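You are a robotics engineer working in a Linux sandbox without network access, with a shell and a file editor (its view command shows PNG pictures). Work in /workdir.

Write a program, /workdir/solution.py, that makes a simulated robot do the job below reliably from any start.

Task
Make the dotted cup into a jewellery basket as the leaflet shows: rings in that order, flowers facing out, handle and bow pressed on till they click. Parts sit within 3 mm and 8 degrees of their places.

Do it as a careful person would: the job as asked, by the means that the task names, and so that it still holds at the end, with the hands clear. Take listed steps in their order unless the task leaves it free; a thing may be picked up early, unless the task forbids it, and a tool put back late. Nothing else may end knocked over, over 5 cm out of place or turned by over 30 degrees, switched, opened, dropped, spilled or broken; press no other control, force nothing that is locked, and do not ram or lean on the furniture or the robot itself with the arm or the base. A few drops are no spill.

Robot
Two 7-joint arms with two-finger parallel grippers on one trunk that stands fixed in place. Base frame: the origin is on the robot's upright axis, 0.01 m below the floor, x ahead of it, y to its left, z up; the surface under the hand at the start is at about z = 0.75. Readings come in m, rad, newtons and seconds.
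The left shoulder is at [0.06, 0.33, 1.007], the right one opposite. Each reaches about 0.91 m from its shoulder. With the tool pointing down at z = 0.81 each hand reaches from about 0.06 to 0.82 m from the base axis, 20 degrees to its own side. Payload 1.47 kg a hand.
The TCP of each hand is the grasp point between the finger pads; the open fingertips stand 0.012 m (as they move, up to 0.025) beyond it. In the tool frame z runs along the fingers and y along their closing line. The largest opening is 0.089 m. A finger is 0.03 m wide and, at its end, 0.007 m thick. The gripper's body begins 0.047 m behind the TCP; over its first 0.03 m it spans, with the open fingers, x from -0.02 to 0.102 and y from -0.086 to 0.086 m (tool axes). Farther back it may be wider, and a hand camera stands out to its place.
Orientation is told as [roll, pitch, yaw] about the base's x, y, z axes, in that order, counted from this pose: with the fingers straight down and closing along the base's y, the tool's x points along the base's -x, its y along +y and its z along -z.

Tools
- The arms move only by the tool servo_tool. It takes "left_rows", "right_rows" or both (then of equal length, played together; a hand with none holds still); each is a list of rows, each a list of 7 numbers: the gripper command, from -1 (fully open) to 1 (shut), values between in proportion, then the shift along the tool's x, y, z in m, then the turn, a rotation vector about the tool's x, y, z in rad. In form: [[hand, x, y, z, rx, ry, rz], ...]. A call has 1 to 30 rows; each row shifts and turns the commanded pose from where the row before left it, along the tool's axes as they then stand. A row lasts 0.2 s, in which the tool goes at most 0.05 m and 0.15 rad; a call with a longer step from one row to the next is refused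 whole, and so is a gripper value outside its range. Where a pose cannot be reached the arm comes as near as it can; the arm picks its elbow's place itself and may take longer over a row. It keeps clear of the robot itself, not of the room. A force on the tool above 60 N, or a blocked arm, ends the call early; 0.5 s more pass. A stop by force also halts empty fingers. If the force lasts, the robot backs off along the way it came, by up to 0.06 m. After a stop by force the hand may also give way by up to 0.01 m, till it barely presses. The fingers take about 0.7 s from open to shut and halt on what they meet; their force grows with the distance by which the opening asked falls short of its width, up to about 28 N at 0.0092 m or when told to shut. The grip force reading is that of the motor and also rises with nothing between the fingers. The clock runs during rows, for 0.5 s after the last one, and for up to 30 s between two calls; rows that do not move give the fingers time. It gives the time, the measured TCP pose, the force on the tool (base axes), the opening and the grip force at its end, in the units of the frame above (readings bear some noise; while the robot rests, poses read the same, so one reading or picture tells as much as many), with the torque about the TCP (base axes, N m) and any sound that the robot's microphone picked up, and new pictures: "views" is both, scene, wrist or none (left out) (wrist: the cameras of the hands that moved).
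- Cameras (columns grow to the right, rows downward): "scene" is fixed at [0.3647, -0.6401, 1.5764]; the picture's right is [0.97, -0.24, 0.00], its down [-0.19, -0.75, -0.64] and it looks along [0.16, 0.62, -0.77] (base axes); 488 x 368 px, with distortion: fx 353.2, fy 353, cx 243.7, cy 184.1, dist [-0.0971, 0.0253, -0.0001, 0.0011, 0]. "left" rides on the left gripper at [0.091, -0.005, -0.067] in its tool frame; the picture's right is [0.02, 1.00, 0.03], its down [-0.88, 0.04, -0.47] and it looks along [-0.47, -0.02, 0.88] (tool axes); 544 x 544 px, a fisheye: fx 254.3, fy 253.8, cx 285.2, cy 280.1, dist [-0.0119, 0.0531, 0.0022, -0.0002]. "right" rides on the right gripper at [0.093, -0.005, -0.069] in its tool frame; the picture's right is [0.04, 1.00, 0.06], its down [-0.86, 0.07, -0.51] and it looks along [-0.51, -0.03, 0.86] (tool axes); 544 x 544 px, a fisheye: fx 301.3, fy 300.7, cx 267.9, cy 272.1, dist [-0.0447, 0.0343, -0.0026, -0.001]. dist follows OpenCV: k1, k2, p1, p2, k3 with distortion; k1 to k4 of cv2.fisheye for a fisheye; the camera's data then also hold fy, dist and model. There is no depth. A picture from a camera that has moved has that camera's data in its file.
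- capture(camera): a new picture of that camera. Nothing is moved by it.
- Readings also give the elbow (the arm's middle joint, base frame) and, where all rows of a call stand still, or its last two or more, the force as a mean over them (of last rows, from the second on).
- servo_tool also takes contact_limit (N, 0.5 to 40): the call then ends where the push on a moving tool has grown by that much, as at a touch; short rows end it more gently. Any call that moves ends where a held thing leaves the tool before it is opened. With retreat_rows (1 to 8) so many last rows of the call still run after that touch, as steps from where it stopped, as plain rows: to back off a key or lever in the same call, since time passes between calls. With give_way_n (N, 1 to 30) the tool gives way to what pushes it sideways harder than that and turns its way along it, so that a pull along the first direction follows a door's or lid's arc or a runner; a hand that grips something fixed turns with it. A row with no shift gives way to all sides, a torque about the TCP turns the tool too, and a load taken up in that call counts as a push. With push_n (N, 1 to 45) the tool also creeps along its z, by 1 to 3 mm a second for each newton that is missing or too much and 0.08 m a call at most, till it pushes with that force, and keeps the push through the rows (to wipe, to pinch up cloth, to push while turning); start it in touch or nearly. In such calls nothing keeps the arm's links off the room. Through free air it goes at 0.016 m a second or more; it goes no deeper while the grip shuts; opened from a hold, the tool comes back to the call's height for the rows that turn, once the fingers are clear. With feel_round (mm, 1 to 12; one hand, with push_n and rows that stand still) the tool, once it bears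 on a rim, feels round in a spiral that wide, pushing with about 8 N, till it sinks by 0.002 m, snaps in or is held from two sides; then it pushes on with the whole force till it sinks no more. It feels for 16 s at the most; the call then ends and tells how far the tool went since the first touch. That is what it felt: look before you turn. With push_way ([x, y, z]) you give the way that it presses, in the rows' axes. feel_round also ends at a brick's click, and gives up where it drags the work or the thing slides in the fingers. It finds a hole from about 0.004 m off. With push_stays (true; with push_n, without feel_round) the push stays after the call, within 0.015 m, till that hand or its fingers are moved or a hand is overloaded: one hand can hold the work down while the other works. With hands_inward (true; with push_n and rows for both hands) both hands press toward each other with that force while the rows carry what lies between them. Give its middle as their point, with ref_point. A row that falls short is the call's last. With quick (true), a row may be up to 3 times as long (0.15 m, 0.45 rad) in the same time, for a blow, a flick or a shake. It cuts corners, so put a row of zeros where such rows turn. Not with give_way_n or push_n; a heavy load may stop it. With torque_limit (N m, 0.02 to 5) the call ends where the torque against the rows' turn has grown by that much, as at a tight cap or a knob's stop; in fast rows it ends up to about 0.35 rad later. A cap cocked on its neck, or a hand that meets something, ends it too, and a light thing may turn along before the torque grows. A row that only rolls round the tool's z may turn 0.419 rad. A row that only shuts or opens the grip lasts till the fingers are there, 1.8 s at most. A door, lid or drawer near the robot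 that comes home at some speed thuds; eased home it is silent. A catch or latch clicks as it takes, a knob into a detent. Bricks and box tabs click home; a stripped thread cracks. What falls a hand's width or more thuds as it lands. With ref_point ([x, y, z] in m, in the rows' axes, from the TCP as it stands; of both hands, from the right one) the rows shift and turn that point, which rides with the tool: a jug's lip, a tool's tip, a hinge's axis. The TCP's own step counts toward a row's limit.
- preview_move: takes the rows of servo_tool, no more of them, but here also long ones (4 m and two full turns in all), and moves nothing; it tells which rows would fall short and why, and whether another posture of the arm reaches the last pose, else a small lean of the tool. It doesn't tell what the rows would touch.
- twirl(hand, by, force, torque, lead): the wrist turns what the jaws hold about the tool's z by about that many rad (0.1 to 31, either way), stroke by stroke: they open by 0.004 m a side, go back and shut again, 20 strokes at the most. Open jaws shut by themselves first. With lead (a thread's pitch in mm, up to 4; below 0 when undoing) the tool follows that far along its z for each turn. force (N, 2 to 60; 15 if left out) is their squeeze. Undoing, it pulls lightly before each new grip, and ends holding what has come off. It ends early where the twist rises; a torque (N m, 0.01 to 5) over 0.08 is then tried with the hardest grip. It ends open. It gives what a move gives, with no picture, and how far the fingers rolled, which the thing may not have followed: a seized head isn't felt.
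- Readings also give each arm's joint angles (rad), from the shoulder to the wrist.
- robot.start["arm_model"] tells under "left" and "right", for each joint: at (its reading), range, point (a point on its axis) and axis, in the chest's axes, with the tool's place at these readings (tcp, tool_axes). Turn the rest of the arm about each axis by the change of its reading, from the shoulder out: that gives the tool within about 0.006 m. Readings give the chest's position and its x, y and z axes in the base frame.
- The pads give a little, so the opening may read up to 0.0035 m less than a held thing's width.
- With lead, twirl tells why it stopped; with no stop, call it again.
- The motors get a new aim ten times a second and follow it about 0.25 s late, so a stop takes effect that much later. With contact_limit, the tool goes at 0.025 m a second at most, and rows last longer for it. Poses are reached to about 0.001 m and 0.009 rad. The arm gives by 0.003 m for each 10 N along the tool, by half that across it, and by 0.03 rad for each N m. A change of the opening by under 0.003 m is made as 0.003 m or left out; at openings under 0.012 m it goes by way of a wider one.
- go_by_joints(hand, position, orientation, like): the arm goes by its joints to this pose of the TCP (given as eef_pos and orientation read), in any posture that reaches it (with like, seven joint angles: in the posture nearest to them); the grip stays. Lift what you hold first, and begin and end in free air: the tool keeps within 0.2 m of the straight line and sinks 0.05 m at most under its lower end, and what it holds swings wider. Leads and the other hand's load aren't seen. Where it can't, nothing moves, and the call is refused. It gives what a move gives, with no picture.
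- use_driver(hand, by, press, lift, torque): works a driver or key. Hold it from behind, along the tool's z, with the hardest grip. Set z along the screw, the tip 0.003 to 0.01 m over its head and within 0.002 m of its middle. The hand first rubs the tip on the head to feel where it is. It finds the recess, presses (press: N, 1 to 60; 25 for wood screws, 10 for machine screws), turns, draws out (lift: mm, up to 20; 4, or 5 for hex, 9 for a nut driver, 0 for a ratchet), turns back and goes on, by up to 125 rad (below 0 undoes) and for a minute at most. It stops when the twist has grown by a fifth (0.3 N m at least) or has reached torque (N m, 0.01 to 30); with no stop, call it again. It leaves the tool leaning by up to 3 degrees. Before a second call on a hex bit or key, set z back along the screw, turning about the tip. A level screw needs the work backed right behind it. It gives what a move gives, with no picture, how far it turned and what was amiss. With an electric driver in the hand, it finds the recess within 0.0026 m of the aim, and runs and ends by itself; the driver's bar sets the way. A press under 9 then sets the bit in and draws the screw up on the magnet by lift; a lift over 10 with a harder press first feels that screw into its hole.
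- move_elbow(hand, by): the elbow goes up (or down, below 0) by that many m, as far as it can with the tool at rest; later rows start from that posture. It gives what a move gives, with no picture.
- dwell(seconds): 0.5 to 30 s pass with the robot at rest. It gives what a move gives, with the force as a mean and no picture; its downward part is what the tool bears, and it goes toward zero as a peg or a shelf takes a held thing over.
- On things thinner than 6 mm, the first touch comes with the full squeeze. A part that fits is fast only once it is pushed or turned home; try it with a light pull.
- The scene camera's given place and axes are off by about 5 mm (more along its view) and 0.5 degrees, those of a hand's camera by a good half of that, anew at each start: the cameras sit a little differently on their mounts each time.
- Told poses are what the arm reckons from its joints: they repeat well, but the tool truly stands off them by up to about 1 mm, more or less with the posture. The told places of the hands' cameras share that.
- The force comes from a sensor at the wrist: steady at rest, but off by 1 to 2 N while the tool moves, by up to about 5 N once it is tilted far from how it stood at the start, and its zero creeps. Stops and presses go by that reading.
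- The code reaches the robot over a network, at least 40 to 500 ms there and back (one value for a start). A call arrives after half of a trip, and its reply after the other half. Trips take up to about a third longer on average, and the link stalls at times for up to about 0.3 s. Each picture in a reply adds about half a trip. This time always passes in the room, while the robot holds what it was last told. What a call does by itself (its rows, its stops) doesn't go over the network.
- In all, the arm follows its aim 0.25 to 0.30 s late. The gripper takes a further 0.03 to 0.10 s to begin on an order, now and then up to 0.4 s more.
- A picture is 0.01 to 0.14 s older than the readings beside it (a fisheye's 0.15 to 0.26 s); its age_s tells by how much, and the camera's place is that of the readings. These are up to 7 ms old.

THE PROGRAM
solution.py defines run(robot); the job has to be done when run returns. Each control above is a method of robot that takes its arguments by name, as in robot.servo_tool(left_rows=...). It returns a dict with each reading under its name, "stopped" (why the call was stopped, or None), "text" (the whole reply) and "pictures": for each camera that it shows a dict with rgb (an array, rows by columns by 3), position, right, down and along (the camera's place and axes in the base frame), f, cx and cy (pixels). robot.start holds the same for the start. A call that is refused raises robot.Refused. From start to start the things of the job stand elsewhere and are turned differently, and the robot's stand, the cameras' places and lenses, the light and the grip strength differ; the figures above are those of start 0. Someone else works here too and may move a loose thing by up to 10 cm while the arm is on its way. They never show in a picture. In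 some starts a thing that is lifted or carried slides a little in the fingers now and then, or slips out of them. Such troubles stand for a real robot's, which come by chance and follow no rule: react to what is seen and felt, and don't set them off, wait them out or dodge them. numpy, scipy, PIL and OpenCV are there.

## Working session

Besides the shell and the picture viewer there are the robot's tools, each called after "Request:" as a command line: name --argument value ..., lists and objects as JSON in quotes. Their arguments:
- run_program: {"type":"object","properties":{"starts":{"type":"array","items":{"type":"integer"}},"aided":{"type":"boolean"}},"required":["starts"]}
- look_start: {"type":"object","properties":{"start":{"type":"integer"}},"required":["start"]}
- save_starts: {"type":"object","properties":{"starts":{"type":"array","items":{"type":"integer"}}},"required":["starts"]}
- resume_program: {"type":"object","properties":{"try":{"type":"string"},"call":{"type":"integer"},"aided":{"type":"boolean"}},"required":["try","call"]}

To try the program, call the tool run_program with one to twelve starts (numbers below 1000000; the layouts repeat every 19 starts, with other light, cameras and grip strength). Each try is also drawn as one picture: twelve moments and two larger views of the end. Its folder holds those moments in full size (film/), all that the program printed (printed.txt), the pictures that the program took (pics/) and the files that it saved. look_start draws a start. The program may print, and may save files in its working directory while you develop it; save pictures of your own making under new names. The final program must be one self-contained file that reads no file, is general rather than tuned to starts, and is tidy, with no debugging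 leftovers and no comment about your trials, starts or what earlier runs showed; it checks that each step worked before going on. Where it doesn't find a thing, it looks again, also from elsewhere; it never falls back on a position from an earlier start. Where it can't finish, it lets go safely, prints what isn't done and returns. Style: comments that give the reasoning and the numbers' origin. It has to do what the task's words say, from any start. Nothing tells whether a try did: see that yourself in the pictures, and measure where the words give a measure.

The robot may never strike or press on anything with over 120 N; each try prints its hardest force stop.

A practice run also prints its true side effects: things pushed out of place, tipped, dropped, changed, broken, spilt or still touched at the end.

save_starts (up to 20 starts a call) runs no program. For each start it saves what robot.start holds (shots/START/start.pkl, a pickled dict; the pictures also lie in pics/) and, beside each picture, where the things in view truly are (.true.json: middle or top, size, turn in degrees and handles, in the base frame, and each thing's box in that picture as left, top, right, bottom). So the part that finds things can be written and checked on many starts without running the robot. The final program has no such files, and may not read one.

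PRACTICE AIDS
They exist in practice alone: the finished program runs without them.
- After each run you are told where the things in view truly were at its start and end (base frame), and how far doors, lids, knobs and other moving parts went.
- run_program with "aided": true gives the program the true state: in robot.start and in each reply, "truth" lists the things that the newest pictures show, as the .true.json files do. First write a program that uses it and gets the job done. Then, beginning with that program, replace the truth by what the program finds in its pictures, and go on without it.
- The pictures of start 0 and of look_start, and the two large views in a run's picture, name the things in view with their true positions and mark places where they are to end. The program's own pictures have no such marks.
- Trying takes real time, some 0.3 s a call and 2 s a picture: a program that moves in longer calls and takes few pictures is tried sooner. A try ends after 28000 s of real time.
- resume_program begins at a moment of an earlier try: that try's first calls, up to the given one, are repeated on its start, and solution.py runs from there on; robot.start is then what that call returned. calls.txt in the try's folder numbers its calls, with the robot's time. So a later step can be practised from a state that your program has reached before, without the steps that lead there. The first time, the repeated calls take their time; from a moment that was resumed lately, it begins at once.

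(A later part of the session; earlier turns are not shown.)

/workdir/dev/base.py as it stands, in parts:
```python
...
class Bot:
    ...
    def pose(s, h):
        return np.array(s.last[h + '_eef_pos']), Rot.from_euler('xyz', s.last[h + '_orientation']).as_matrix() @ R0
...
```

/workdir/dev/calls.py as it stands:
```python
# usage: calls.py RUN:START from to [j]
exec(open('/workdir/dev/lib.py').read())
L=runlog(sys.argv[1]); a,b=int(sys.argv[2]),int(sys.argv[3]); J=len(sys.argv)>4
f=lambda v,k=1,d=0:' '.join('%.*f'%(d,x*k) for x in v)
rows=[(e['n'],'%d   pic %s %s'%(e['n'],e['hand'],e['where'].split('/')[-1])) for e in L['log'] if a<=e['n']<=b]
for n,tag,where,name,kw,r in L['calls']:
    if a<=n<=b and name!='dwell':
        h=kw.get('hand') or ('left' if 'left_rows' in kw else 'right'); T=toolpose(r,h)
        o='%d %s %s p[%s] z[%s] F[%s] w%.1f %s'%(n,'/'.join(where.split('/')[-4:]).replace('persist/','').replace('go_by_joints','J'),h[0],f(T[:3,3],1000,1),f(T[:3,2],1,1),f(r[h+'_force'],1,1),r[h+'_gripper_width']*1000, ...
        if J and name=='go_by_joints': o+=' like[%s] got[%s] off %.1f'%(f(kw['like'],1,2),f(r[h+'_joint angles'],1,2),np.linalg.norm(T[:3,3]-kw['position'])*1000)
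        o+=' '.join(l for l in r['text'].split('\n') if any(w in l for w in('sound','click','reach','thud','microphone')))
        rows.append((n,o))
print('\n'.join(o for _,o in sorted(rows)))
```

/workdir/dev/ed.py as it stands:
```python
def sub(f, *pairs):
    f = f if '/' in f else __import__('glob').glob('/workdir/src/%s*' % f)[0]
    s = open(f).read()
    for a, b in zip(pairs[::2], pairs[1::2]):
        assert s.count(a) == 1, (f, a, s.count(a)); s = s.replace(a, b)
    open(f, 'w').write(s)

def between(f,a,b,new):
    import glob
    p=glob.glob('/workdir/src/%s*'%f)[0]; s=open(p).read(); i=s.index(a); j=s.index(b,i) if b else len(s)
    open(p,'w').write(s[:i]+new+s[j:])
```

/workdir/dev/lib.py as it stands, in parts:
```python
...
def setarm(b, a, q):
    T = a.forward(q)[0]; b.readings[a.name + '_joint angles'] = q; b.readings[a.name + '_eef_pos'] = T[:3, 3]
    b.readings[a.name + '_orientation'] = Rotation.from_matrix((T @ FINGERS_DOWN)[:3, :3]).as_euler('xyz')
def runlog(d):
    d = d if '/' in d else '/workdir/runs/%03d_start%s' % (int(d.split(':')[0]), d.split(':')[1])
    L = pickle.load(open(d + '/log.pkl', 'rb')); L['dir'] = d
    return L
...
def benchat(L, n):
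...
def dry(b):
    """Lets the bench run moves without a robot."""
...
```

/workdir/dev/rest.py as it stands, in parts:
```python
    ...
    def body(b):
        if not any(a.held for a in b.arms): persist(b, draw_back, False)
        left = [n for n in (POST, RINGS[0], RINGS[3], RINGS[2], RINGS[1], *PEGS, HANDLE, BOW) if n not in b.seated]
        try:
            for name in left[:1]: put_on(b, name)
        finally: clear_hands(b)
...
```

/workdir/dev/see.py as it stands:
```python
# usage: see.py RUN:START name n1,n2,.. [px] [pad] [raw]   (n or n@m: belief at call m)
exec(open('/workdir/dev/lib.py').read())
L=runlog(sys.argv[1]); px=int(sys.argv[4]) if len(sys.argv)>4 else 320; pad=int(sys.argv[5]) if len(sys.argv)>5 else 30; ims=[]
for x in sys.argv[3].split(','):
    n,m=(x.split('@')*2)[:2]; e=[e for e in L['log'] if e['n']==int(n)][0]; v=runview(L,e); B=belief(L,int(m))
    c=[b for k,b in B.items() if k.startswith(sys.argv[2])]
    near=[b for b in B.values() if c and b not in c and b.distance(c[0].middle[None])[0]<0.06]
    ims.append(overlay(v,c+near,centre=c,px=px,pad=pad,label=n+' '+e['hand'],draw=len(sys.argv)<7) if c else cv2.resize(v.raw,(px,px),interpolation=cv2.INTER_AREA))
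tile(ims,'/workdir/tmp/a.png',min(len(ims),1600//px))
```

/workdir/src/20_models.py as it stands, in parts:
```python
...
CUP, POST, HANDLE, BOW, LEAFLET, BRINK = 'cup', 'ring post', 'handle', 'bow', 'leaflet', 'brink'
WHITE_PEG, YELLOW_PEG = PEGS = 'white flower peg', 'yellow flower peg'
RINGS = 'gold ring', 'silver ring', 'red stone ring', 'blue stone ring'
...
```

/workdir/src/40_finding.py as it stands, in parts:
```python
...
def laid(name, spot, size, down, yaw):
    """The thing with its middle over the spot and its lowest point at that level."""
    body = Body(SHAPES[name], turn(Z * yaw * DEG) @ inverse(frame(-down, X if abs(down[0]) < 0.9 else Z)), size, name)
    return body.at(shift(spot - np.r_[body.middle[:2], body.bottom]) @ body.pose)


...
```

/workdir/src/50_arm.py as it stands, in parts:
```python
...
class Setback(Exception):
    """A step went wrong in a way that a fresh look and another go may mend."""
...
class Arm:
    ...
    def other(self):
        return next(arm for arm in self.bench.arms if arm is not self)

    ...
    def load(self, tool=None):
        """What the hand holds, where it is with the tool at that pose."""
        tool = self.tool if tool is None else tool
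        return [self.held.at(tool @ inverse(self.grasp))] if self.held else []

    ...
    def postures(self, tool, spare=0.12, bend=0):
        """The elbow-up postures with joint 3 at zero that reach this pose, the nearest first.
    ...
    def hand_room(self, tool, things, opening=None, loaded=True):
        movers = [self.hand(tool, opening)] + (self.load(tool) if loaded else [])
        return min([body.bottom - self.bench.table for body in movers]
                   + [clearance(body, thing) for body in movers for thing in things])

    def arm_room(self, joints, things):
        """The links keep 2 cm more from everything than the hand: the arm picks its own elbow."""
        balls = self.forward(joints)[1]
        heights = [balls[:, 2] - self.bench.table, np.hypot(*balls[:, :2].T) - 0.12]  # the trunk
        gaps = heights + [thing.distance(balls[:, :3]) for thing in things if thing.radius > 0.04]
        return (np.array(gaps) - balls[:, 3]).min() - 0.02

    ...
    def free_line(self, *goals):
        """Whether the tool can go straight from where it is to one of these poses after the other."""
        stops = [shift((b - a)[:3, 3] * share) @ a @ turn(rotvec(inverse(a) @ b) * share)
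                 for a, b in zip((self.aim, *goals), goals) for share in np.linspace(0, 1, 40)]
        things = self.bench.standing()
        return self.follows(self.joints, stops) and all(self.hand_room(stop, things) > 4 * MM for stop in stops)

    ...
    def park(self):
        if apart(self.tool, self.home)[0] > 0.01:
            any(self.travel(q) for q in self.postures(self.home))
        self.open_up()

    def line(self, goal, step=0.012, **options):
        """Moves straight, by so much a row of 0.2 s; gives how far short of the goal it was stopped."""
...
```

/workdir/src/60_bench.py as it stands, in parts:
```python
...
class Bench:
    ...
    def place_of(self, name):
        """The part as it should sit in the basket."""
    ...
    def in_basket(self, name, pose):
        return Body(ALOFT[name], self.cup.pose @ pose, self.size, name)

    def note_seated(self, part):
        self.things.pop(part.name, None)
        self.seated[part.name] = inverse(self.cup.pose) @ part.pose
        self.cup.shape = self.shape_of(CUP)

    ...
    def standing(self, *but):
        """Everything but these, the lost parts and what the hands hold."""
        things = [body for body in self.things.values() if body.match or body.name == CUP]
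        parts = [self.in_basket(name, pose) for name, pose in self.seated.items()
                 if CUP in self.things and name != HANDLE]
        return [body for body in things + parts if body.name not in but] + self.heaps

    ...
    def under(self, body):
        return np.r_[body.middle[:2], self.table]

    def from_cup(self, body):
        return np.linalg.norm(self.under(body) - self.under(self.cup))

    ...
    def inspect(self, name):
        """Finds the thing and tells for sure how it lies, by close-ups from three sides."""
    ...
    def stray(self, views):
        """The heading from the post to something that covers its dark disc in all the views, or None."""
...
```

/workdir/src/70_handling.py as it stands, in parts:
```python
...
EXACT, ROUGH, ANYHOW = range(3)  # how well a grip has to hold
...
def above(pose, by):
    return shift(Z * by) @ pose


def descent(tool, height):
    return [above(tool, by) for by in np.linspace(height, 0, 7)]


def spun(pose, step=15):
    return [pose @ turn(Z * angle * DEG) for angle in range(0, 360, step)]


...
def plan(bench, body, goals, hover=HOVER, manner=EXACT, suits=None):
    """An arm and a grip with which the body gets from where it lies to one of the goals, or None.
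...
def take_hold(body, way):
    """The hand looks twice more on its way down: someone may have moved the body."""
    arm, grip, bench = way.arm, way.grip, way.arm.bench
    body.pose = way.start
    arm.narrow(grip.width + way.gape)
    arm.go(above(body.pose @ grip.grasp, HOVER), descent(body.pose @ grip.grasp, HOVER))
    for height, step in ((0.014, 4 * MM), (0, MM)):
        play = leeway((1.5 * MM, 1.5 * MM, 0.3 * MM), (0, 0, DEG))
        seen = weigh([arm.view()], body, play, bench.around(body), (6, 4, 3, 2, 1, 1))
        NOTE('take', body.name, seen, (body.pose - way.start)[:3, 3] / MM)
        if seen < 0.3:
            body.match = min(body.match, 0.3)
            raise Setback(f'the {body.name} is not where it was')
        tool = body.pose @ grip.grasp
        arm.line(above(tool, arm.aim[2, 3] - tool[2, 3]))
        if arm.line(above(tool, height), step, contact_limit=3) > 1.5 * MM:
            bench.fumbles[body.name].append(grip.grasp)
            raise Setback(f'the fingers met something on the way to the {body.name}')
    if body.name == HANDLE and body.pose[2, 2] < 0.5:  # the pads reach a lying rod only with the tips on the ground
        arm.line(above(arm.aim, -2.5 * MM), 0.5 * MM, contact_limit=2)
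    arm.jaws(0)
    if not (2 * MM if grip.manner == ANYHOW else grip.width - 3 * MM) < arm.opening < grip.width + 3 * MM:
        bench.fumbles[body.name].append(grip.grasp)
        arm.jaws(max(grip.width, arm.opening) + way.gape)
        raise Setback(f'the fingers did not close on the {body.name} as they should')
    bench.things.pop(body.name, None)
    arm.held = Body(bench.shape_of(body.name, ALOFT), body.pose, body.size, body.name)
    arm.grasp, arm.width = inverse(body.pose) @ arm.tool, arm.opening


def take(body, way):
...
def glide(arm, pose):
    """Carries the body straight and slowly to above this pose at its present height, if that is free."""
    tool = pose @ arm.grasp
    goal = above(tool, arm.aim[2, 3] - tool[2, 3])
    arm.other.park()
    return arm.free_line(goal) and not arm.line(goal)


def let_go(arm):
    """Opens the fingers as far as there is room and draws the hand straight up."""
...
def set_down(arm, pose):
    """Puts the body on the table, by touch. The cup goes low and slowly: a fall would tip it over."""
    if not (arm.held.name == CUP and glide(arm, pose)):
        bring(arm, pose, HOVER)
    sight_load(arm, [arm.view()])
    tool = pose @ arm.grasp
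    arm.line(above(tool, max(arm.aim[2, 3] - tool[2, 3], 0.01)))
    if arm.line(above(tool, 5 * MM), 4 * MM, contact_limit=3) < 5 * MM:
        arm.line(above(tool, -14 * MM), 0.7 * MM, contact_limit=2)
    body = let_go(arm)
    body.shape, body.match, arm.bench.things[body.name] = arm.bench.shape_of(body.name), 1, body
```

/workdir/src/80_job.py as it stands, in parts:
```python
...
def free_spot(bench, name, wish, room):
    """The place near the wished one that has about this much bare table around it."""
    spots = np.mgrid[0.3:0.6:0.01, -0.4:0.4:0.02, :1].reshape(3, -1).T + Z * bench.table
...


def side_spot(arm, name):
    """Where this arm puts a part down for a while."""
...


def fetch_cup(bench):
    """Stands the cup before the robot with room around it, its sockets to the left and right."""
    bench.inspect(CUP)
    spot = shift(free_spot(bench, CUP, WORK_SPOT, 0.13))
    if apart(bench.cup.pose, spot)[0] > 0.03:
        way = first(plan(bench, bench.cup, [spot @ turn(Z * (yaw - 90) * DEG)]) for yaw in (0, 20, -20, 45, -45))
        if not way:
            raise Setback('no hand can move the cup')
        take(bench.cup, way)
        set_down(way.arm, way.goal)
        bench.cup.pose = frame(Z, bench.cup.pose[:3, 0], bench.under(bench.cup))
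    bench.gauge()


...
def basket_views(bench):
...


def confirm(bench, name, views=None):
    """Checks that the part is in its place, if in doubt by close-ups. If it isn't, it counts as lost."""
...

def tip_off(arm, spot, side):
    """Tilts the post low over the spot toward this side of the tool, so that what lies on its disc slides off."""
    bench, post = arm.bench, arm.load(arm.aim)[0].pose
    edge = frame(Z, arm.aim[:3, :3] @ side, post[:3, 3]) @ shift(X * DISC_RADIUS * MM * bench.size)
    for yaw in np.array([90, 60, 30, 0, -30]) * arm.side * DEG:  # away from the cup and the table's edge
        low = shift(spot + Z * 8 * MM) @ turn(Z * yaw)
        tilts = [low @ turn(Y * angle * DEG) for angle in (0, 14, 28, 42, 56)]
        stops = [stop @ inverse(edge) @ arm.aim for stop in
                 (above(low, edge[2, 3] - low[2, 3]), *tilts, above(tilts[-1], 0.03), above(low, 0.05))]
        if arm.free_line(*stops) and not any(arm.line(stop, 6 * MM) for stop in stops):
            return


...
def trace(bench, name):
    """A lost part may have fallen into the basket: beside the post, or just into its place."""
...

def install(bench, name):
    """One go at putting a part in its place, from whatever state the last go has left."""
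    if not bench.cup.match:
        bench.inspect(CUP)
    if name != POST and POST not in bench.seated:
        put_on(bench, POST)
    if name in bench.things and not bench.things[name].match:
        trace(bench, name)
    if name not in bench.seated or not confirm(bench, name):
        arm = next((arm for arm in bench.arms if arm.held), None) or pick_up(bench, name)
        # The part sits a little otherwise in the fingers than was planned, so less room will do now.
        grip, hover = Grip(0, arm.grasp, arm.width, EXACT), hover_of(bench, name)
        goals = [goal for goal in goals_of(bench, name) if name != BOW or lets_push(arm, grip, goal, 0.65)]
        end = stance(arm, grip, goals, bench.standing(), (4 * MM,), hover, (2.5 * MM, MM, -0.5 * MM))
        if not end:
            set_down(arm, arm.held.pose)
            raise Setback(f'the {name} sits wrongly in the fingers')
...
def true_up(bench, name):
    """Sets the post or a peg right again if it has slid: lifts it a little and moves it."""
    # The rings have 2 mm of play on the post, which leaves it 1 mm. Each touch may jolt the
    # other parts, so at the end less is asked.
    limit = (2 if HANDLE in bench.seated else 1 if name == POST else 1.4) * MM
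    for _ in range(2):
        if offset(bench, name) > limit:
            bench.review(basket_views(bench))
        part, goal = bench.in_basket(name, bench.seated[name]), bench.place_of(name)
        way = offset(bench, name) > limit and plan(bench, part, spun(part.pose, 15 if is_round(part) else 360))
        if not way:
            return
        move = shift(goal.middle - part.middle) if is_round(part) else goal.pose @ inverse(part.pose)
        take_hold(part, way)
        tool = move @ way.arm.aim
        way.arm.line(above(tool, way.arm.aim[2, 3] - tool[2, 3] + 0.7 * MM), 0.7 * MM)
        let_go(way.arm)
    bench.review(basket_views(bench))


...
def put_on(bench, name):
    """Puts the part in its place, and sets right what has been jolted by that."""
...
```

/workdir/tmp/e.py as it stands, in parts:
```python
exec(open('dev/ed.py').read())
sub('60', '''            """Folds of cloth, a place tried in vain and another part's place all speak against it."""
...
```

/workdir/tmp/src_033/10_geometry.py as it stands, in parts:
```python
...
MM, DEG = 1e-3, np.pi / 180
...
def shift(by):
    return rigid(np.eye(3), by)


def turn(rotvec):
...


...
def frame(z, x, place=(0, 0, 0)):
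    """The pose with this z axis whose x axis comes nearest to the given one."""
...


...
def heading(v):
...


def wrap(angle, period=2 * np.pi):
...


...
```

```bash
cd /workdir && cat runs/039_start333/notes.txt | head -60; python3 dev/calls.py 39:333 471 540 | cut -c1-200
```

```text
475: DROP silver ring 16.5
478: SETBACK the silver ring slipped out of the fingers
494: review cup 0.79 [ 0.61 -0.1   0.03] -88.74
494: review ring post 0.79 [-0.21 -0.18  4.16] [-0.12 -0.09  0.  ]
494: stray 0.28 0.86
503: review cup 0.79 [ 0.23 -0.04  0.22] -88.73
503: review ring post 0.82 [-0.27 -0.11  4.1 ] [-0.01 -0.06  0.  ]
503: sits silver ring 0.87 [ 0.38  0.39 -6.  ]
513: locate silver ring 0.47 [ 0.64 -0.19  0.75]
525: inspect silver ring 0.41 [ 0.63 -0.18  0.75]
573: locate silver ring 0.47 [0.61 0.16 0.76]
584: inspect silver ring 0.43 [0.61 0.16 0.75]
630: locate silver ring 0.44 [0.74 0.27 0.76]
641: inspect silver ring 0.25 [0.73 0.26 0.76]
641: SETBACK the silver ring is nowhere to be seen
655: review cup 0.78 [-0.06  0.07 -0.13] -88.69
655: review ring post 0.79 [-0.26 -0.21  4.04] [-0.12 -0.02  0.  ]
655: stray 0.66 0.86
665: locate silver ring 0.67 [0.84 0.62 0.76]
678: inspect silver ring 0.18 [0.85 0.63 0.75]
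727: locate silver ring 0.56 [0.62 0.15 0.75]
739: inspect silver ring 0.35 [0.61 0.16 0.75]
791: locate silver ring 0.47 [ 0.58 -0.07  0.75]
804: inspect silver ring 0.35 [ 0.59 -0.08  0.75]
804: SETBACK the silver ring is nowhere to be seen
818: review cup 0.79 [-0.05  0.04 -0.11] -88.7
818: review ring post 0.79 [-0.27 -0.24  4.06] [-0.14 -0.08  0.  ]
818: stray 0.47 0.85
828: locate silver ring 0.7 [0.67 0.19 0.75]
840: inspect silver ring -0.09 [0.66 0.2  0.75]
890: locate silver ring 0.4 [ 0.72 -0.26  0.74]
901: inspect silver ring 0.36 [ 0.73 -0.27  0.75]
947: locate silver ring 0.5 [0.61 0.16 0.75]
958: inspect silver ring 0.27 [0.61 0.17 0.76]
958: SETBACK the silver ring is nowhere to be seen
474 bring/go/travel/J l p[459.4 -1.7 839.2] z[0.0 -0.0 -1.0] F[0.0 0.6 0.1] w22.1 
475 install/bring/line l p[475.1 2.3 838.5] z[0.0 -0.0 -1.0] F[0.0 0.6 -0.1] w22.1 
476 install/bring/jaws l p[475.0 2.3 838.7] z[0.0 -0.0 -1.0] F[0.1 0.6 0.2] w33.9 
478 install/bring/jaws l p[475.0 2.3 838.7] z[0.0 -0.0 -1.0] F[0.1 0.6 0.1] w0.0 
480 draw_back/park/travel/J l p[453.6 216.6 958.4] z[0.0 -0.0 -1.0] F[0.8 0.8 0.0] w0.0 
481 draw_back/park/travel/J l p[329.4 359.9 1000.4] z[0.0 -0.0 -1.0] F[0.5 0.6 0.0] w0.0 
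482 draw_back/park/open_up/jaws l p[329.7 359.8 1000.4] z[-0.0 -0.0 -1.0] F[0.4 0.6 0.0] w89.0 
483 close_ups/look_at/travel/J r p[417.9 -207.8 927.3] z[0.1 -0.0 -1.0] F[-0.1 -0.1 0.4] w89.0 
484 close_ups/look_at/travel/J r p[363.2 -0.7 832.1] z[0.2 0.1 -1.0] F[-0.2 -0.1 0.4] w89.0 
486   pic right close_ups
487 close_ups/look_at/travel/J r p[408.4 -70.3 845.1] z[0.5 -0.1 -0.8] F[-0.9 -0.3 0.8] w89.0 
489   pic right close_ups
490 close_ups/look_at/travel/J r p[379.3 -81.6 826.1] z[0.2 -0.1 -1.0] F[-0.3 0.0 0.4] w89.0 
491 close_ups/look_at/travel/J r p[364.8 -62.4 827.5] z[-0.1 0.2 -1.0] F[0.0 0.2 0.1] w89.0 
492 close_ups/look_at/travel/J r p[383.9 -34.7 846.7] z[-0.0 0.6 -0.8] F[-0.1 0.2 0.1] w89.0 
494   pic right close_ups
495 close_ups/look_at/travel/J r p[400.1 -79.6 828.3] z[0.1 0.2 -1.0] F[-0.4 0.1 0.6] w89.0 
497   pic right close_ups
498 close_ups/look_at/travel/J r p[451.3 -37.4 834.1] z[0.3 0.1 -0.9] F[-0.4 0.2 0.5] w89.0 
500   pic right close_ups
501 close_ups/look_at/travel/J r p[423.3 -1.5 834.3] z[0.2 0.3 -0.9] F[-0.2 -0.1 0.2] w89.0 
503   pic right close_ups
504 close_ups/look_at/travel/J r p[408.0 -24.8 943.3] z[0.4 0.2 -0.9] F[-0.3 0.0 0.6] w89.0 
506   pic right close_ups
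507 close_ups/look_at/travel/J r p[365.1 -4.1 928.5] z[0.4 0.1 -0.9] F[-0.6 -0.1 0.4] w89.0 
509   pic right close_ups
510 close_ups/look_at/travel/J r p[401.1 -47.7 924.4] z[0.3 0.2 -0.9] F[-0.3 0.0 0.5] w89.0 
511 close_ups/look_at/travel/J r p[439.6 -92.0 929.3] z[0.2 0.4 -0.9] F[-0.1 0.5 0.4] w89.0 
513   pic right close_ups
514 close_ups/look_at/travel/J r p[540.2 -183.7 810.5] z[0.2 0.1 -1.0] F[-0.4 -0.2 0.2] w89.0 
516   pic right close_ups
517 close_ups/look_at/travel/J r p[547.1 -207.1 813.9] z[0.3 -0.2 -0.9] F[-0.5 -0.1 0.4] w89.0 
518 close_ups/look_at/travel/J r p[578.0 -237.2 835.5] z[0.5 -0.3 -0.8] F[-0.9 -0.5 0.5] w89.0 
520   pic right close_ups
521 close_ups/look_at/travel/J r p[549.6 -227.2 816.5] z[0.2 -0.2 -1.0] F[-0.2 -0.1 0.3] w89.0 
522 close_ups/look_at/travel/J r p[546.1 -193.2 819.8] z[0.1 0.2 -1.0] F[0.0 0.2 0.1] w89.0 
523 close_ups/look_at/travel/J r p[577.4 -169.5 845.0] z[0.3 0.6 -0.8] F[-0.4 -0.1 0.4] w89.0 
525   pic right close_ups
526 survey/park/travel/J r p[477.1 -218.8 963.8] z[0.1 0.5 -0.9] F[-0.4 0.3 0.2] w89.0 
527 survey/park/travel/J r p[330.1 -360.4 1000.1] z[0.0 0.0 -1.0] F[0.0 -0.3 0.2] w89.0 
528 tour/go/travel/J l p[581.6 381.0 954.6] z[0.5 0.0 -0.9] F[0.1 0.3 -0.1] w89.0 
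530   pic left tour
531 tour/go/travel/J l p[576.2 152.2 957.5] z[0.4 0.0 -0.9] F[0.1 0.4 0.4] w89.0 
533   pic left tour
534 tour/go/travel/J l p[544.4 163.3 1012.5] z[0.7 0.1 -0.7] F[0.2 0.1 -0.1] w89.0 
535 tour/go/travel/J l p[494.3 151.8 1046.4] z[0.9 -0.0 -0.4] F[0.3 0.1 0.3] w89.0 
537   pic left tour
538 tour/go/travel/J l p[476.0 166.1 996.2] z[0.7 0.1 -0.7] F[0.4 0.5 0.5] w89.0 
539 tour/go/travel/J l p[448.4 171.7 951.2] z[0.5 0.0 -0.8] F[0.6 0.2 0.5] w89.0 
```

```bash
cd /workdir && python3 dev/see.py 39:333 cup 486,489,494 400 10 raw
```

```text
(no output)
```

View /workdir/tmp/a.png

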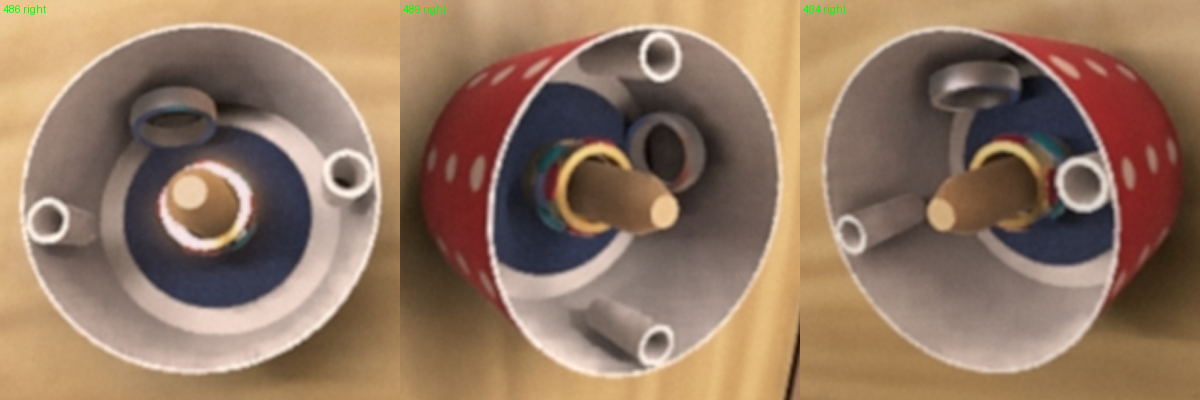

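```bash
cd /workdir && cat dev/slips.py; python3 dev/slips.py 20 | cut -c1-190
```

```text
exec(open('/workdir/dev/lib.py').read())
import re
for d in sorted(glob.glob('/workdir/runs/0[12][0-9]_start*')+glob.glob('/workdir/runs/0[3-9][0-9]_start*')):
    if int(d.split('/')[-1][:3])<int(sys.argv[1]) or not os.path.exists(d+'/notes.txt') or '/024_' in d: continue
    ev=re.findall(r'^(\d+): SETBACK the (.*) slipped',open(d+'/notes.txt').read(),re.M)
    if not ev: continue
    L=runlog(d)
    for n,name in ev:
        cs=[c for c in L['calls'] if int(n)-1<=c[0]<=int(n)+2]; c=[c for c in cs if c[0]==int(n)][0]
        h=c[4].get('hand') or ('left' if 'left_rows' in c[4] else 'right')
        print(d.split('/')[-1],n,name[:8],'/'.join(c[2].split('/')[-5:-1]),[[round(x[5][k+'_gripper_width']*1000) for k in ('left','right')] for x in cs],h[0],np.round(c[5][h+'_eef_pos'],2))
020_start195 98 cup persist/fetch_cup/set_down/glide [[0, 89], [0, 89], [0, 89]] l [0.43 0.04 0.81]
020_start195 520 white fl install/bring/go/travel [[89, 8], [89, 0], [89, 0], [89, 0]] r [ 0.42 -0.07  0.85]
022_start196 211 ring pos install/bring/go/travel [[13, 89], [0, 89], [0, 89], [0, 89]] l [0.63 0.12 0.87]
022_start196 499 silver r install/bring/go/travel [[21, 89], [0, 89], [0, 89], [0, 89]] l [0.41 0.02 0.84]
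023_start196 354 blue sto install/bring/go/travel [[21, 89], [0, 89], [0, 89], [0, 89]] l [0.55 0.14 0.84]
023_start196 504 red ston install/bring/go/travel [[21, 89], [0, 89], [0, 89], [0, 89]] l [0.59 0.18 0.83]
023_start196 651 red ston make_basket/persist/install/insert [[20, 89], [0, 89], [0, 89], [0, 89]] l [ 0.38 -0.    0.81]
025_start210 101 cup fetch_cup/move_cup/set_down/glide [[0, 89], [0, 89], [0, 89]] l [0.37 0.   0.8 ]
026_start302 450 silver r install/bring/go/travel [[24, 89], [0, 89], [0, 89], [0, 89]] l [0.44 0.08 0.85]
026_start303 104 cup fetch_cup/move_cup/set_down/glide [[0, 89], [0, 89], [0, 89]] l [0.41 0.03 0.83]
026_start303 647 yellow f install/pick_up/take/rise [[89, 8], [89, 0], [89, 0], [89, 0]] r [ 0.42 -0.22  0.82]
026_start305 524 white fl install/bring/go/travel [[89, 8], [89, 0], [89, 0], [89, 0]] r [ 0.45 -0.12  0.85]
026_start306 349 blue sto put_on/persist/install/insert [[22, 89], [14, 89], [14, 89], [14, 89]] l [0.38 0.   0.79]
029_start309 212 ring pos persist/install/bring/rise [[0, 89], [0, 89], [0, 89]] l [0.81 0.38 0.85]
029_start309 401 blue sto install/bring/go/travel [[22, 89], [0, 89], [0, 89], [0, 89]] l [0.43 0.02 0.83]
029_start313 463 silver r install/bring/go/travel [[20, 88], [0, 88], [0, 88], [0, 88]] l [ 0.38 -0.    0.83]
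029_start313 741 yellow f install/bring/go/travel [[89, 8], [89, 0], [89, 0], [89, 0]] r [ 0.45 -0.    0.86]
031_start310 356 blue sto install/bring/go/travel [[21, 89], [0, 89], [0, 89], [0, 89]] l [0.56 0.15 0.84]
031_start310 410 blue sto put_on/persist/install/insert [[21, 89], [0, 89], [0, 89], [0, 89]] l [ 0.38 -0.    0.82]
031_start325 534 yellow f install/bring/go/travel [[89, 8], [89, 0], [89, 0], [89, 0]] r [ 0.41 -0.01  0.87]
031_start326 96 cup fetch_cup/move_cup/set_down/glide [[89, 5], [89, 0], [89, 0], [89, 0]] r [0.34 0.   0.81]
031_start326 346 blue sto install/pick_up/take/rise [[89, 24], [89, 0], [89, 0], [89, 0]] r [ 0.7  -0.02  0.81]
031_start326 544 white fl install/bring/go/travel [[89, 8], [89, 0], [89, 0], [89, 0]] r [ 0.47 -0.24  0.87]
031_start329 214 ring pos install/bring/go/travel [[13, 88], [0, 88], [0, 88], [0, 88]] l [0.4  0.   0.86]
033_start321 355 blue sto install/bring/go/travel [[24, 88], [0, 89], [0, 88], [0, 88]] l [0.55 0.22 0.84]
033_start321 450 red ston install/bring/go/travel [[24, 88], [0, 88], [0, 88], [0, 88]] l [0.47 0.07 0.85]
033_start321 807 bow set_down/bring/go/travel [[0, 18], [0, 0], [0, 0], [0, 0]] r [ 0.53 -0.18  0.9 ]
033_start321 848 bow persist/install/pick_up/take [[89, 50], [89, 27], [89, 0], [89, 0]] r [ 0.64 -0.17  0.79]
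033_start333 467 silver r install/bring/go/travel [[22, 89], [0, 89], [0, 89], [0, 89]] l [0.64 0.23 0.83]
033_start333 654 yellow f install/bring/go/travel [[88, 8], [88, 0], [88, 0], [88, 0]] r [ 0.41 -0.15  0.85]
035_start333 472 silver r install/bring/go/travel [[22, 89], [0, 89], [0, 89], [0, 89]] l [ 0.46 -0.    0.84]
035_start345 100 cup persist/fetch_cup/set_down/glide [[89, 0], [89, 0], [89, 0]] r [ 0.49 -0.09  0.81]
035_start345 798 bow pick_up/set_down/bring/rise [[0, 0], [0, 0], [0, 0]] r [ 0.51 -0.56  0.86]
035_start348 220 ring pos install/bring/go/travel [[13, 89], [0, 89], [0, 89], [0, 89]] l [0.61 0.12 0.87]
035_start349 526 white fl install/bring/go/travel [[88, 8], [88, 0], [88, 0], [88, 0]] r [ 0.52 -0.14  0.86]
035_start349 569 white fl set_down/bring/go/travel [[88, 21], [88, 0], [88, 0], [88, 0]] r [ 0.54 -0.21  0.86]
035_start352 107 cup persist/fetch_cup/set_down/glide [[0, 89], [0, 89], [0, 89]] l [0.51 0.03 0.81]
035_start352 519 silver r install/bring/go/travel [[22, 89], [0, 89], [0, 89], [0, 89]] l [0.61 0.14 0.84]
035_start352 702 yellow f install/bring/go/travel [[89, 8], [89, 0], [89, 0], [89, 0]] r [ 0.5  -0.    0.91]
038_start333 474 silver r bring/bring/go/travel [[0, 89], [0, 89], [0, 89]] l [ 0.46 -0.    0.84]
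039_start333 478 silver r put_on/persist/install/bring [[34, 89], [0, 89], [0, 89], [0, 89]] l [0.48 0.   0.84]
```

```bash
cd /workdir && cat src/00_head.py src/20_models.py; grep -n "def laid" -A12 src/40_finding.py
```

```text
"""Builds the jewellery basket: ring post, four rings, two flower pegs, handle and bow.

Seeing. There is no depth, so every thing has a model of convex pieces, whose edges are fitted to
several pictures of the hand cameras. The same models keep the arms clear of the things. The
cameras' true places on the hands, the table's height, the kit's size, the order of the rings and
the place of every thing are all measured anew.

Working. The cup is first stood where both hands reach it. Then, part by part, one hand brings the
part while the other hand's camera looks on from the side, so that part and cup are lined up in the
same pair of pictures. Handle and bow are pressed till the microphone hears them click. Each part
is looked at in its place before the next is taken.

Mishaps. Whatever doesn't look or feel as it should raises a Setback. The hands then draw back, what
is lost is looked for, and the step is done again from the state that is found.
"""


# ---------------------------------------------------------------- the things, in mm
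# Measured in close-up pictures. The whole kit shares one size factor near 1, which is read off
# the cup. Every part has z up as it sits in the finished basket, and x along the handle.

CUP_HEIGHT, CUP_RADIUS, CUP_FOOT, CUP_WALL, CUP_FLOOR = 50.8, 39.0, 34.2, 1.2, 4.8
SOCKET_AT, SOCKET_RADIUS, SOCKET_BORE, SOCKET_DEPTH = 32.45, 5.15, 3.7, 21.0
POST_HEIGHT, POST_RADIUS, DISC_HEIGHT, DISC_RADIUS = 48.0, 7.0, 4.0, 26.8
RING_HEIGHT, RING_RADIUS, RING_BORE = 6.0, 11.2, 8.8
PEG_LENGTH, PEG_SLOT = 32.0, 16.2
ROD_RADIUS, HANDLE_HEIGHT, CLIP_DEPTH = 2.35, 88.1, 5.5  # the last two up to the rod's middle
KNOT_HEIGHT, BOARD_HEIGHT, STUD_HEIGHT = 18.3, 5.0, 13.0
# Fixed on the two boards: studs for the rings on one; the handle's block and three fins on the other.
STUDS = [(0, -10), (70, -10), (0, -80), (70, -80)]
BLOCK, FINS = (-40, 30), [(60, -50), (0, -80), (-70, -80)]
SHEET = shift(Z * 4) @ turn(-X * 30 * DEG)  # the leaflet leans back
# Where on the sheet steps 3 to 6 each show their ring in a small box.
ICONS = [(90.5, 0, 262), (191, 0, 262), (-111.5, 0, 174.3), (-10.5, 0, 174.3)]


def cup_shape(*handle):
    outside = np.array([[CUP_FOOT, 0], [CUP_RADIUS, CUP_HEIGHT]])
    wall = lathe(*outside, *outside - (CUP_WALL, 0)).reshape(4, 24, 3)
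    pieces = [Piece(wall[:, [k - 1, k]].reshape(-1, 3), drawn=False) for k in range(24)]
    pieces.append(Piece(lathe((CUP_FOOT - 0.5, 0), (CUP_FOOT - 0.5, CUP_FLOOR)), drawn=False))
    # The red outside gives the outline, all but the rim, whose top is white.
    outline = Piece(lathe(*outside, count=72), 'red').edges(3 * MM)
    marks = [outline[outline[:, 0, 2] < (CUP_HEIGHT - 0.1) * MM],
             brim(CUP_RADIUS, CUP_HEIGHT, 'white', False, count=72),
             brim(CUP_RADIUS - CUP_WALL, CUP_HEIGHT, 'white', True, count=72)]
    for at in ((-SOCKET_AT, 0), (SOCKET_AT, 0)):
        pieces.append(Piece(lathe((3.5, 25), (SOCKET_RADIUS, CUP_HEIGHT), at=at, count=8), drawn=False))
        marks += [brim(SOCKET_RADIUS, CUP_HEIGHT, 'white', False, at, 16),
                  brim(SOCKET_BORE, CUP_HEIGHT, 'white', True, at, 16)]
    # Ten columns of three dots, one column behind each socket: they tell the cup's turn from any side.
    dot = brim(3.3, 0, 'white', False, count=8)
    for column, z in itertools.product(range(10), (7.6, 25, 42.3)):
        at = (np.interp(z, *outside.T[::-1]) * MM, 0, z * MM)
        pose = turn(Z * column * 36 * DEG) @ frame(X - 0.095 * Z, Y, at)
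        marks.append(np.concatenate([carry(pose, dot[:, :1]), dot[:, 1:5] @ pose[:3, :3].T, dot[:, 5:]], 1))
    pieces += [Piece(p.corners / MM + Z * (CUP_HEIGHT - SOCKET_DEPTH), p.colour) for p in handle]
    return Shape(pieces, marks, 3 * MM)


def post_shape():
    disc = lathe((DISC_RADIUS, 0), (DISC_RADIUS, DISC_HEIGHT), count=48)
    stem = lathe((POST_RADIUS, DISC_HEIGHT), (POST_RADIUS, 40), (3.5, POST_HEIGHT))
    return Shape([Piece(disc, 'blue'), Piece(stem, 'wood')], gap=2 * MM)


def ring_shape(top_only=False):
    band = Piece(lathe((RING_RADIUS, 0), (RING_RADIUS, RING_HEIGHT), count=32), drawn=not top_only)
    brims = [brim(radius, RING_HEIGHT, 'shiny' * top_only, radius == RING_BORE, count=32)
             for radius in (RING_BORE, RING_RADIUS)[:1 + top_only]]
    return Shape([band], brims, 2.3 * MM)


def slab(discs, back, front, bevel=0.0, count=12):
    """Corners of a plate in the x-z plane that spans the discs (x, z, radius)."""
    layers = [lathe((r - bevel, back), (r, back + bevel), (r, front - bevel), (r - bevel, front),
                    at=(x, z), count=count) for x, z, r in discs]
    return np.vstack(layers)[:, [0, 2, 1]]


def prongs(half_width, gap, mouth, outside, lead, length, colour):
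    """The two sides of a slot that opens downward; gap, mouth and outside are half widths."""
    one = np.vstack([box(half_width, (gap, outside), (lead, length)),
                     box(half_width, (mouth, outside), (0, lead))])
    return [Piece(one * (1, side, 1), colour) for side in (-1, 1)]


def peg_shape(colour):
    """The origin is in the mouth of the slot, and the flower faces along y."""
    petals = [slab([(x, z, 4.2)], 3.8, 6.6) for x, z, _ in circle(6.9, 0, (0, 14.2), 6)]
    return Shape([Piece(box(3.85, 3.7, (PEG_SLOT, PEG_LENGTH)), 'wood'),
                  *prongs(4.05, 1.4, 3.2, 3.8, 3, PEG_SLOT, 'wood'),
                  *[Piece(petal, colour) for petal in petals],
                  Piece(slab([(0, 14.2, 3.3)], 3.8, 7.6), drawn=False)], gap=1.4 * MM)


def handle_shape():
    """The origin lies between the tips of the legs; the middle two lengths are the white band."""
    half = np.array([(SOCKET_AT, 0, 1), (SOCKET_AT, 0, 29), (33.3, 0, 34), (34.7, 0, 40),
                     (35.8, 0, 46), (35.9, 0, 52), (34.5, 0, 60), (31.7, 0, 67.5), (27.9, 0, 74.6),
                     (22.5, 0, 80.8), (15.5, 0, 85.2), (7.7, 0, 87.3), (0, 0, HANDLE_HEIGHT)])
    line = np.vstack([half, half[-2::-1] * (-1, 1, 1)])
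    ways = unit(np.diff(line, axis=0))
    ways = np.vstack([ways[:1], ways[1:] + ways[:-1], ways[-1:]])
    hoops = [carry(frame(way, Y, at), circle(ROD_RADIUS, 0, count=12)) for at, way in zip(line, ways)]
    return Shape([Piece(np.vstack(pair), 'band' if np.vstack(pair)[:, 2].mean() > 87 else 'red')
                  for pair in zip(hoops, hoops[1:])], gap=2.5 * MM)


def bow_shape(colour):
    """The origin is in the mouth of the clip."""
    wing = slab([(18.4, 18.5, 4.5), (18.4, 10.5, 4.5), (2, 14.5, 1.9)], -4.05, 4.05, 1, 16)
    knot = slab([(x, z, 2) for x in (-3, 3) for z in (10, KNOT_HEIGHT - 2)], -5.2, 5.2, 1.2, 16)
    return Shape([Piece(corners, colour) for corners in (wing, wing * (-1, 1, 1), knot)]
                 + prongs(5.05, 2.85, 4.15, 5.55, 4.3, 8, colour), gap=1.4 * MM)


def board_shape(*fittings):
    plate = Piece(box(120, 130, (0, BOARD_HEIGHT)), 'board')
    return Shape([plate] + [Piece(corners + (*at, BOARD_HEIGHT), 'wood')
                            for corners, places in fittings for at in places], gap=3 * MM)


def leaflet_shape():
    """The origin is under the middle of the sheet's lower edge; y points away from the reader."""
    across, up = np.meshgrid(np.linspace(-210, 210, 9), np.linspace(2, 302, 7))
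    sheet = carry(SHEET, [(u, v, w) for u, w in zip(across.flat, up.flat) for v in (0, 0.3)])
    stand = np.vstack([sheet + (0, 1, -1), box(210, (1, 193), (0, 1))])
    return Shape([Piece(sheet), Piece(stand * (0.99, 1, 0.99), drawn=False)], gap=10 * MM)


def brink_shape():
    """The drop between the robot and the table, as a flat mat that laps 10 mm over the table's edge."""
    return Shape([Piece(box((-300, 10), (y, y + 100), (-1, 0))) for y in range(-700, 700, 100)], gap=0.05)


def fingertip(opening):
    """How far the fingertips stand beyond the TCP; the fingers swing on links of 55 mm."""
    return np.sqrt((55 * MM) ** 2 - (opening / 2 - 8.94 * MM) ** 2) - 30.04 * MM


def rounded(half, y, z, radius):
    """A plate across x and z whose two far corners are rounded."""
    arc = [(half - radius + radius * np.cos(a), z[1] - radius + radius * np.sin(a))
           for a in np.linspace(0, np.pi / 2, 4)] + [(half, z[0])]
    return np.array([(side * u, level, v) for u, v in arc for side in (-1, 1) for level in y])


@functools.lru_cache(None)
def hand_shape(opening_mm):
    """The gripper in its tool frame. Only pads, plates and bosses are exact enough to be drawn."""
    finger = [(rounded(14.6, (0, 1.5), (-38.2, -0.8), 2.7), True),
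              (rounded(16.7, (1.5, 6.45), (-39, 0), 4.5), True),
              (rounded(9, (6.45, 13.1), (-41, -9.7), 4), True),
              (np.vstack([box(17.5, (4, 17), (-53, -39.5)), box(14, (20, 32), (-68, -55))]), False),
              (box(14, (20, 63 - 0.24 * opening_mm), (-85, -55)), False)]
    place = (0, 0.503 * opening_mm, fingertip(opening_mm * MM) / MM)
    pieces = [Piece((corners + place) * (1, side, 1), 'black', drawn)
              for corners, drawn in finger for side in (-1, 1)]
    housing = np.vstack([box(25, 50, (-48, -47)), box(38, 53, (-150, -110))])
    plug = box((-55, 0), 18, (-127, -88))
    camera = np.vstack([box((74, 112), 19, (-106, -80)), box((80, 105), 19, (-80, -58))])
    return Shape(pieces + [Piece(c, drawn=False) for c in (housing, plug, camera)], gap=3 * MM)


CUP, POST, HANDLE, BOW, LEAFLET, BRINK = 'cup', 'ring post', 'handle', 'bow', 'leaflet', 'brink'
WHITE_PEG, YELLOW_PEG = PEGS = 'white flower peg', 'yellow flower peg'
RINGS = 'gold ring', 'silver ring', 'red stone ring', 'blue stone ring'
RING_BOARD, TRIM_BOARD = BOARDS = 'ring board', 'trim board'
SHAPES = {CUP: cup_shape(), POST: post_shape(), HANDLE: handle_shape(), BOW: bow_shape('white'),
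          WHITE_PEG: peg_shape('white'), YELLOW_PEG: peg_shape('yellow'),
          **dict.fromkeys(RINGS, ring_shape()), LEAFLET: leaflet_shape(), BRINK: brink_shape(),
          RING_BOARD: board_shape((lathe((RING_RADIUS, 0), (RING_RADIUS, 8)), STUDS),
                                  (lathe((6, 8), (6, 13)), STUDS)),
          TRIM_BOARD: board_shape((box(42, 8, (0, 16)), [BLOCK]), (box(12, 2.2, (0, 15.7)), FINS[:1]),
                                  (box(12, 6, (0, 3.6)), FINS[1:]), (box(12, 1, (3.6, 21.7)), FINS[1:]))}
# Held up or on the basket, the pale parts show their shaded sides: their colour is no guide then.
ALOFT = {**SHAPES, BOW: bow_shape(''), **dict.fromkeys(PEGS, peg_shape(''))}
CUP_WITH_HANDLE, RING_TOP = cup_shape(*SHAPES[HANDLE].pieces), ring_shape(top_only=True)
15:def laid(name, spot, size, down, yaw):
16-    """The thing with its middle over the spot and its lowest point at that level."""
17-    body = Body(SHAPES[name], turn(Z * yaw * DEG) @ inverse(frame(-down, X if abs(down[0]) < 0.9 else Z)), size, name)
18-    return body.at(shift(spot - np.r_[body.middle[:2], body.bottom]) @ body.pose)
19-
20-
21-def resting(name, spot, size):
22-    """The thing in all its resting poses, turned in steps that move its far end by 4 mm."""
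23-    return [laid(name, spot, size, down, yaw) for down, period in RESTS[name]
24-            for yaw in np.linspace(0, period, int(period * DEG * SHAPES[name].radius / (4 * MM)) + 1, False)]
25-
26-
27-def colour_contrast(views, body, others):
```

```bash
cd /workdir && cp -r src tmp/src_039 && python3 - <<'E'
exec(open('dev/ed.py').read())
between('80', 'def tip_off(', 'def install(', '''def tip(arm, name, bearing, angle):
    """Tilts what the hand holds toward this bearing of its own, low over the table, so that the part slides off."""
    bench, spot = arm.bench, side_spot(arm, name)
    arm.other.park()
    for height, yaw in itertools.product((8 * MM, 0.025), (90, 60, 30, 0, -30, -60, -90, 120, -120)):
        poses = [shift(spot) @ turn(Z * yaw * arm.side * DEG) @ turn(Y * tilt * DEG) @ turn(-Z * bearing)
                 for tilt in np.linspace(0, angle, 9)]
        tools = [above(pose @ arm.grasp, height - arm.hand_room(pose @ arm.grasp, [])) for pose in poses]
        stops = [level_with(arm, tools[0]), *tools, *[above(tool, 0.03) for tool in tools[::-2]]]
        if arm.free_line(*stops) and not any(arm.line(stop, 6 * MM) for stop in stops):
            bench.things[name] = laid(name, spot, bench.size, -Z, 0)
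            return


def scoop_out(bench, name, bearing):
    """Stands the post aside with its rings. A part that lies on its disc comes along and is tipped off."""
    post, far_side = bench.in_basket(POST, bench.seated[POST]), bench.cup.pose[:3, 1]
    way = plan(bench, post, spun(post.pose))
    if not way:
        raise Setback(f'no hand can lift the {POST}')
    arm, pegged = way.arm, WHITE_PEG in bench.seated
    take_hold(post, way)
    # The part is turned out from under the sockets, and the disc passes off their narrowest gap.
    swing = 0 if bearing is None else np.clip(wrap(heading(far_side) - bearing), -2.7, 2.7)
    turned = shift(bench.place_of(POST).middle + Z * MM) @ turn(Z * swing) @ shift(-post.middle) @ arm.aim
    aside = shift(-far_side * (4 if pegged else 6) * MM) @ turned
    for stop in (above(arm.aim, MM), turned, above(aside, 0.012), above(aside, 0.078 if pegged else 0.06)):
        arm.line(stop, 2 * MM)
    del bench.seated[POST]
    arm.held.pose = frame(Z, post.pose[:3, 0], free_spot(bench, POST, (0.43, 0.36 * arm.side), 0.08))
    if bearing is not None:
        tip(arm, name, bearing - heading(post.pose[:3, 0]), 56)
    set_down(arm, arm.held.pose)


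def pour_out(bench, name):
    """Tilts the cup till its wall slopes by 45 degrees, toward a side where no socket is in the way."""
    cup, spot = bench.cup, bench.under(bench.cup)
    for bearing in np.array([40, -40, 140, -140]) * DEG:
        tilted = turn(Y * 115 * DEG) @ turn(-Z * bearing)
        way = plan(bench, cup, [pose @ tilted for pose in spun(shift(spot + Z * 0.08), 30)], manner=ROUGH)
        if way:
            take(cup, way)
            tip(way.arm, name, bearing, 130)
            set_down(way.arm, way.start)
            bench.inspect(CUP)
            return


def turns_up(bench, name):
    lost = bench.things[name]
    with contextlib.suppress(Setback):
        return bool(bench.inspect(name))
    bench.things[name] = lost
    return False


def retrieve(bench, name):
    """A part lost above the cup that is not on the table lies beside the post, where no finger fits."""
    bearing = bench.stray(basket_views(bench))
    if bearing is not None or not turns_up(bench, name):
        scoop_out(bench, name, bearing)
        if bearing is None or not turns_up(bench, name):
            pour_out(bench, name)
        for part in [POST] + [peg for peg in PEGS if peg in bench.seated]:
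            put_on(bench, part)


''')
sub('80', '''    if name in bench.things and not bench.things[name].match:
        trace(bench, name)
''', '''    lost = name in bench.things and not bench.things[name].match
    if lost and name != BOW and bench.from_cup(bench.things[name]) < 0.06:
        bench.note_seated(bench.place_of(name))  # it may have fallen just into its place
        bench.clicked = False
        if name in (*RINGS, *PEGS) and not confirm(bench, name):
            retrieve(bench, name)
''', '''        set_down(way.arm, way.goal)
        bench.cup.pose = frame(Z, bench.cup.pose[:3, 0], bench.under(bench.cup))
''', '''        set_down(way.arm, way.goal)
''', '''way.arm.line(above(tool, way.arm.aim[2, 3] - tool[2, 3] + 0.7 * MM), 0.7 * MM)''', '''way.arm.line(above(level_with(way.arm, move @ way.arm.aim), 0.7 * MM), 0.7 * MM)''',
'''        tool = move @ way.arm.aim
''', '')
sub('70', '''def descent(''', '''def level_with(arm, tool):
    """This pose, but at the height at which the arm's tool is."""
    return above(tool, arm.aim[2, 3] - tool[2, 3])


def descent(''', '''        arm.line(above(tool, arm.aim[2, 3] - tool[2, 3]))
''', '''        arm.line(level_with(arm, tool))
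''', '''    tool = pose @ arm.grasp
    goal = above(tool, arm.aim[2, 3] - tool[2, 3])
''', '''    goal = level_with(arm, pose @ arm.grasp)
''', '''    body = let_go(arm)
''', '''    body = let_go(arm)
    if body.name == CUP:
        body.pose = frame(Z, body.pose[:3, 0], arm.bench.under(body))
''')
E
cat > dev/e8.py <<'E'
exec(open('/workdir/dev/lib.py').read())
L=runlog('39:333')
for bearing in np.array([40,-40,140,-140])*DEG:
  for side in (0,1):
    b=dry(benchat(L,503)); arm=b.arms[side]
    for a in b.arms: setarm(b,a,a.postures(a.home)[0]); a.aim=a.tool
    del b.seated[POST]; keep=b.arms
    cup, spot = b.cup, b.under(b.cup)
    tilted = turn(Y * 115 * DEG) @ turn(-Z * bearing)
    t=time.time()
    way = plan(b, cup, [pose @ tilted for pose in spun(shift(spot + Z * 0.08), 30)], manner=ROUGH, suits=lambda a,g,x: a is arm)
    print(bearing/DEG, arm.name, way and (way.start@way.grip.grasp)[:3,[0,2,3]].T.round(2).tolist(), time.time()-t)
    if not way: continue
    tool=above(way.start@way.grip.grasp,0.016); setarm(b,arm,arm.postures(tool,0.06,1)[0]); arm.aim=tool; b.readings[arm.name+'_gripper_width']=0.005
    arm.held=b.things.pop(CUP); arm.grasp=way.grip.grasp
    sp=side_spot(arm,'silver ring'); out=''
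    for yaw in (90, 60, 30, 0, -30, -60, -90, 120, -120,150,-150,180):
        poses = [shift(sp) @ turn(Z * yaw * arm.side * DEG) @ turn(Y * tilt * DEG) @ turn(-Z * bearing) for tilt in np.linspace(0, 130, 9)]
        tools = [above(pose @ arm.grasp, 0.008 - arm.hand_room(pose @ arm.grasp, [])) for pose in poses]
        stops = [level_with(arm, tools[0]), *tools, *[above(tool, 0.03) for tool in tools[::-2]]]
        q=arm.postures(tools[-1],0.06)
        out+=' %d:%d(%s,%.0f)'%(yaw,arm.free_line(*stops),'%.0f'%(arm.arm_room(q[0],b.standing())/MM) if q else '-',(arm.load(tools[-1])[0].bottom-b.table)/MM)
    print('   ',out)
E
time python3 dev/e8.py
```

```text
40.0 left [[-0.19, 0.68, -0.7], [0.32, -0.63, -0.7], [0.42, -0.01, 0.8]] 0.2961463928222656
     90:0(-,23) 60:0(-,23) 30:0(-11,23) 0:0(-,23) -30:0(-,23) -60:0(-,23) -90:1(1,23) 120:0(-0,23) -120:1(-3,23) 150:0(-,23) -150:1(-23,23) 180:0(-,23)
40.0 right [[-0.28, 0.51, -0.82], [0.25, -0.78, -0.57], [0.49, 0.02, 0.8]] 0.37123680114746094
     90:1(12,28) 60:0(8,28) 30:0(-,28) 0:0(-,28) -30:0(-,28) -60:0(13,28) -90:0(-,28) 120:1(13,28) -120:0(-,28) 150:0(12,28) -150:0(-,28) 180:0(-,28)
-40.0 left [[0.26, 0.52, -0.82], [-0.21, -0.79, -0.57], [0.43, 0.02, 0.8]] 0.2206423282623291
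     90:1(13,28) 60:1(8,28) 30:0(-,28) 0:0(-,28) -30:0(-,28) -60:0(13,28) -90:0(-,28) 120:1(13,28) -120:0(-,28) 150:1(12,28) -150:0(-,28) 180:0(-,28)
-40.0 right [[0.49, 0.51, -0.7], [-0.39, -0.59, -0.7], [0.43, 0.03, 0.8]] 0.2515702247619629
     90:1(1,29) 60:1(1,29) 30:0(1,29) 0:0(-,29) -30:0(-,29) -60:0(-,29) -90:1(1,29) 120:0(-,29) -120:1(-0,29) 150:0(-,29) -150:0(-,29) 180:0(-,29)
140.0 left [[-0.39, -0.59, -0.7], [0.49, 0.51, -0.7], [0.43, 0.02, 0.8]] 0.4635910987854004
     90:1(-0,29) 60:1(1,29) 30:0(-4,29) 0:0(-,29) -30:0(-,29) -60:0(-,29) -90:0(1,29) 120:0(-,29) -120:0(-0,29) 150:0(-,29) -150:0(-,29) 180:0(-,29)
140.0 right [[-0.16, -0.69, -0.7], [0.29, 0.65, -0.7], [0.42, 0.01, 0.8]] 0.16311383247375488
     90:0(-,23) 60:0(-,23) 30:0(-4,23) 0:0(-,23) -30:0(-,23) -60:0(-,23) -90:1(1,23) 120:0(-0,23) -120:1(-8,23) 150:0(-,23) -150:1(-32,23) 180:0(-,23)
-140.0 left None 1.5114245414733887
-140.0 right [[0.19, -0.68, -0.7], [-0.32, 0.63, -0.7], [0.5, 0.01, 0.8]] 0.16634559631347656
     90:1(1,23) 60:1(1,23) 30:0(-,23) 0:0(-,23) -30:0(-,23) -60:0(-3,23) -90:0(-,23) 120:1(-0,23) -120:0(-,23) 150:0(-,23) -150:0(-38,23) 180:0(-,23)
real	0m20.171s
user	0m20.085s
sys	0m0.060s
```

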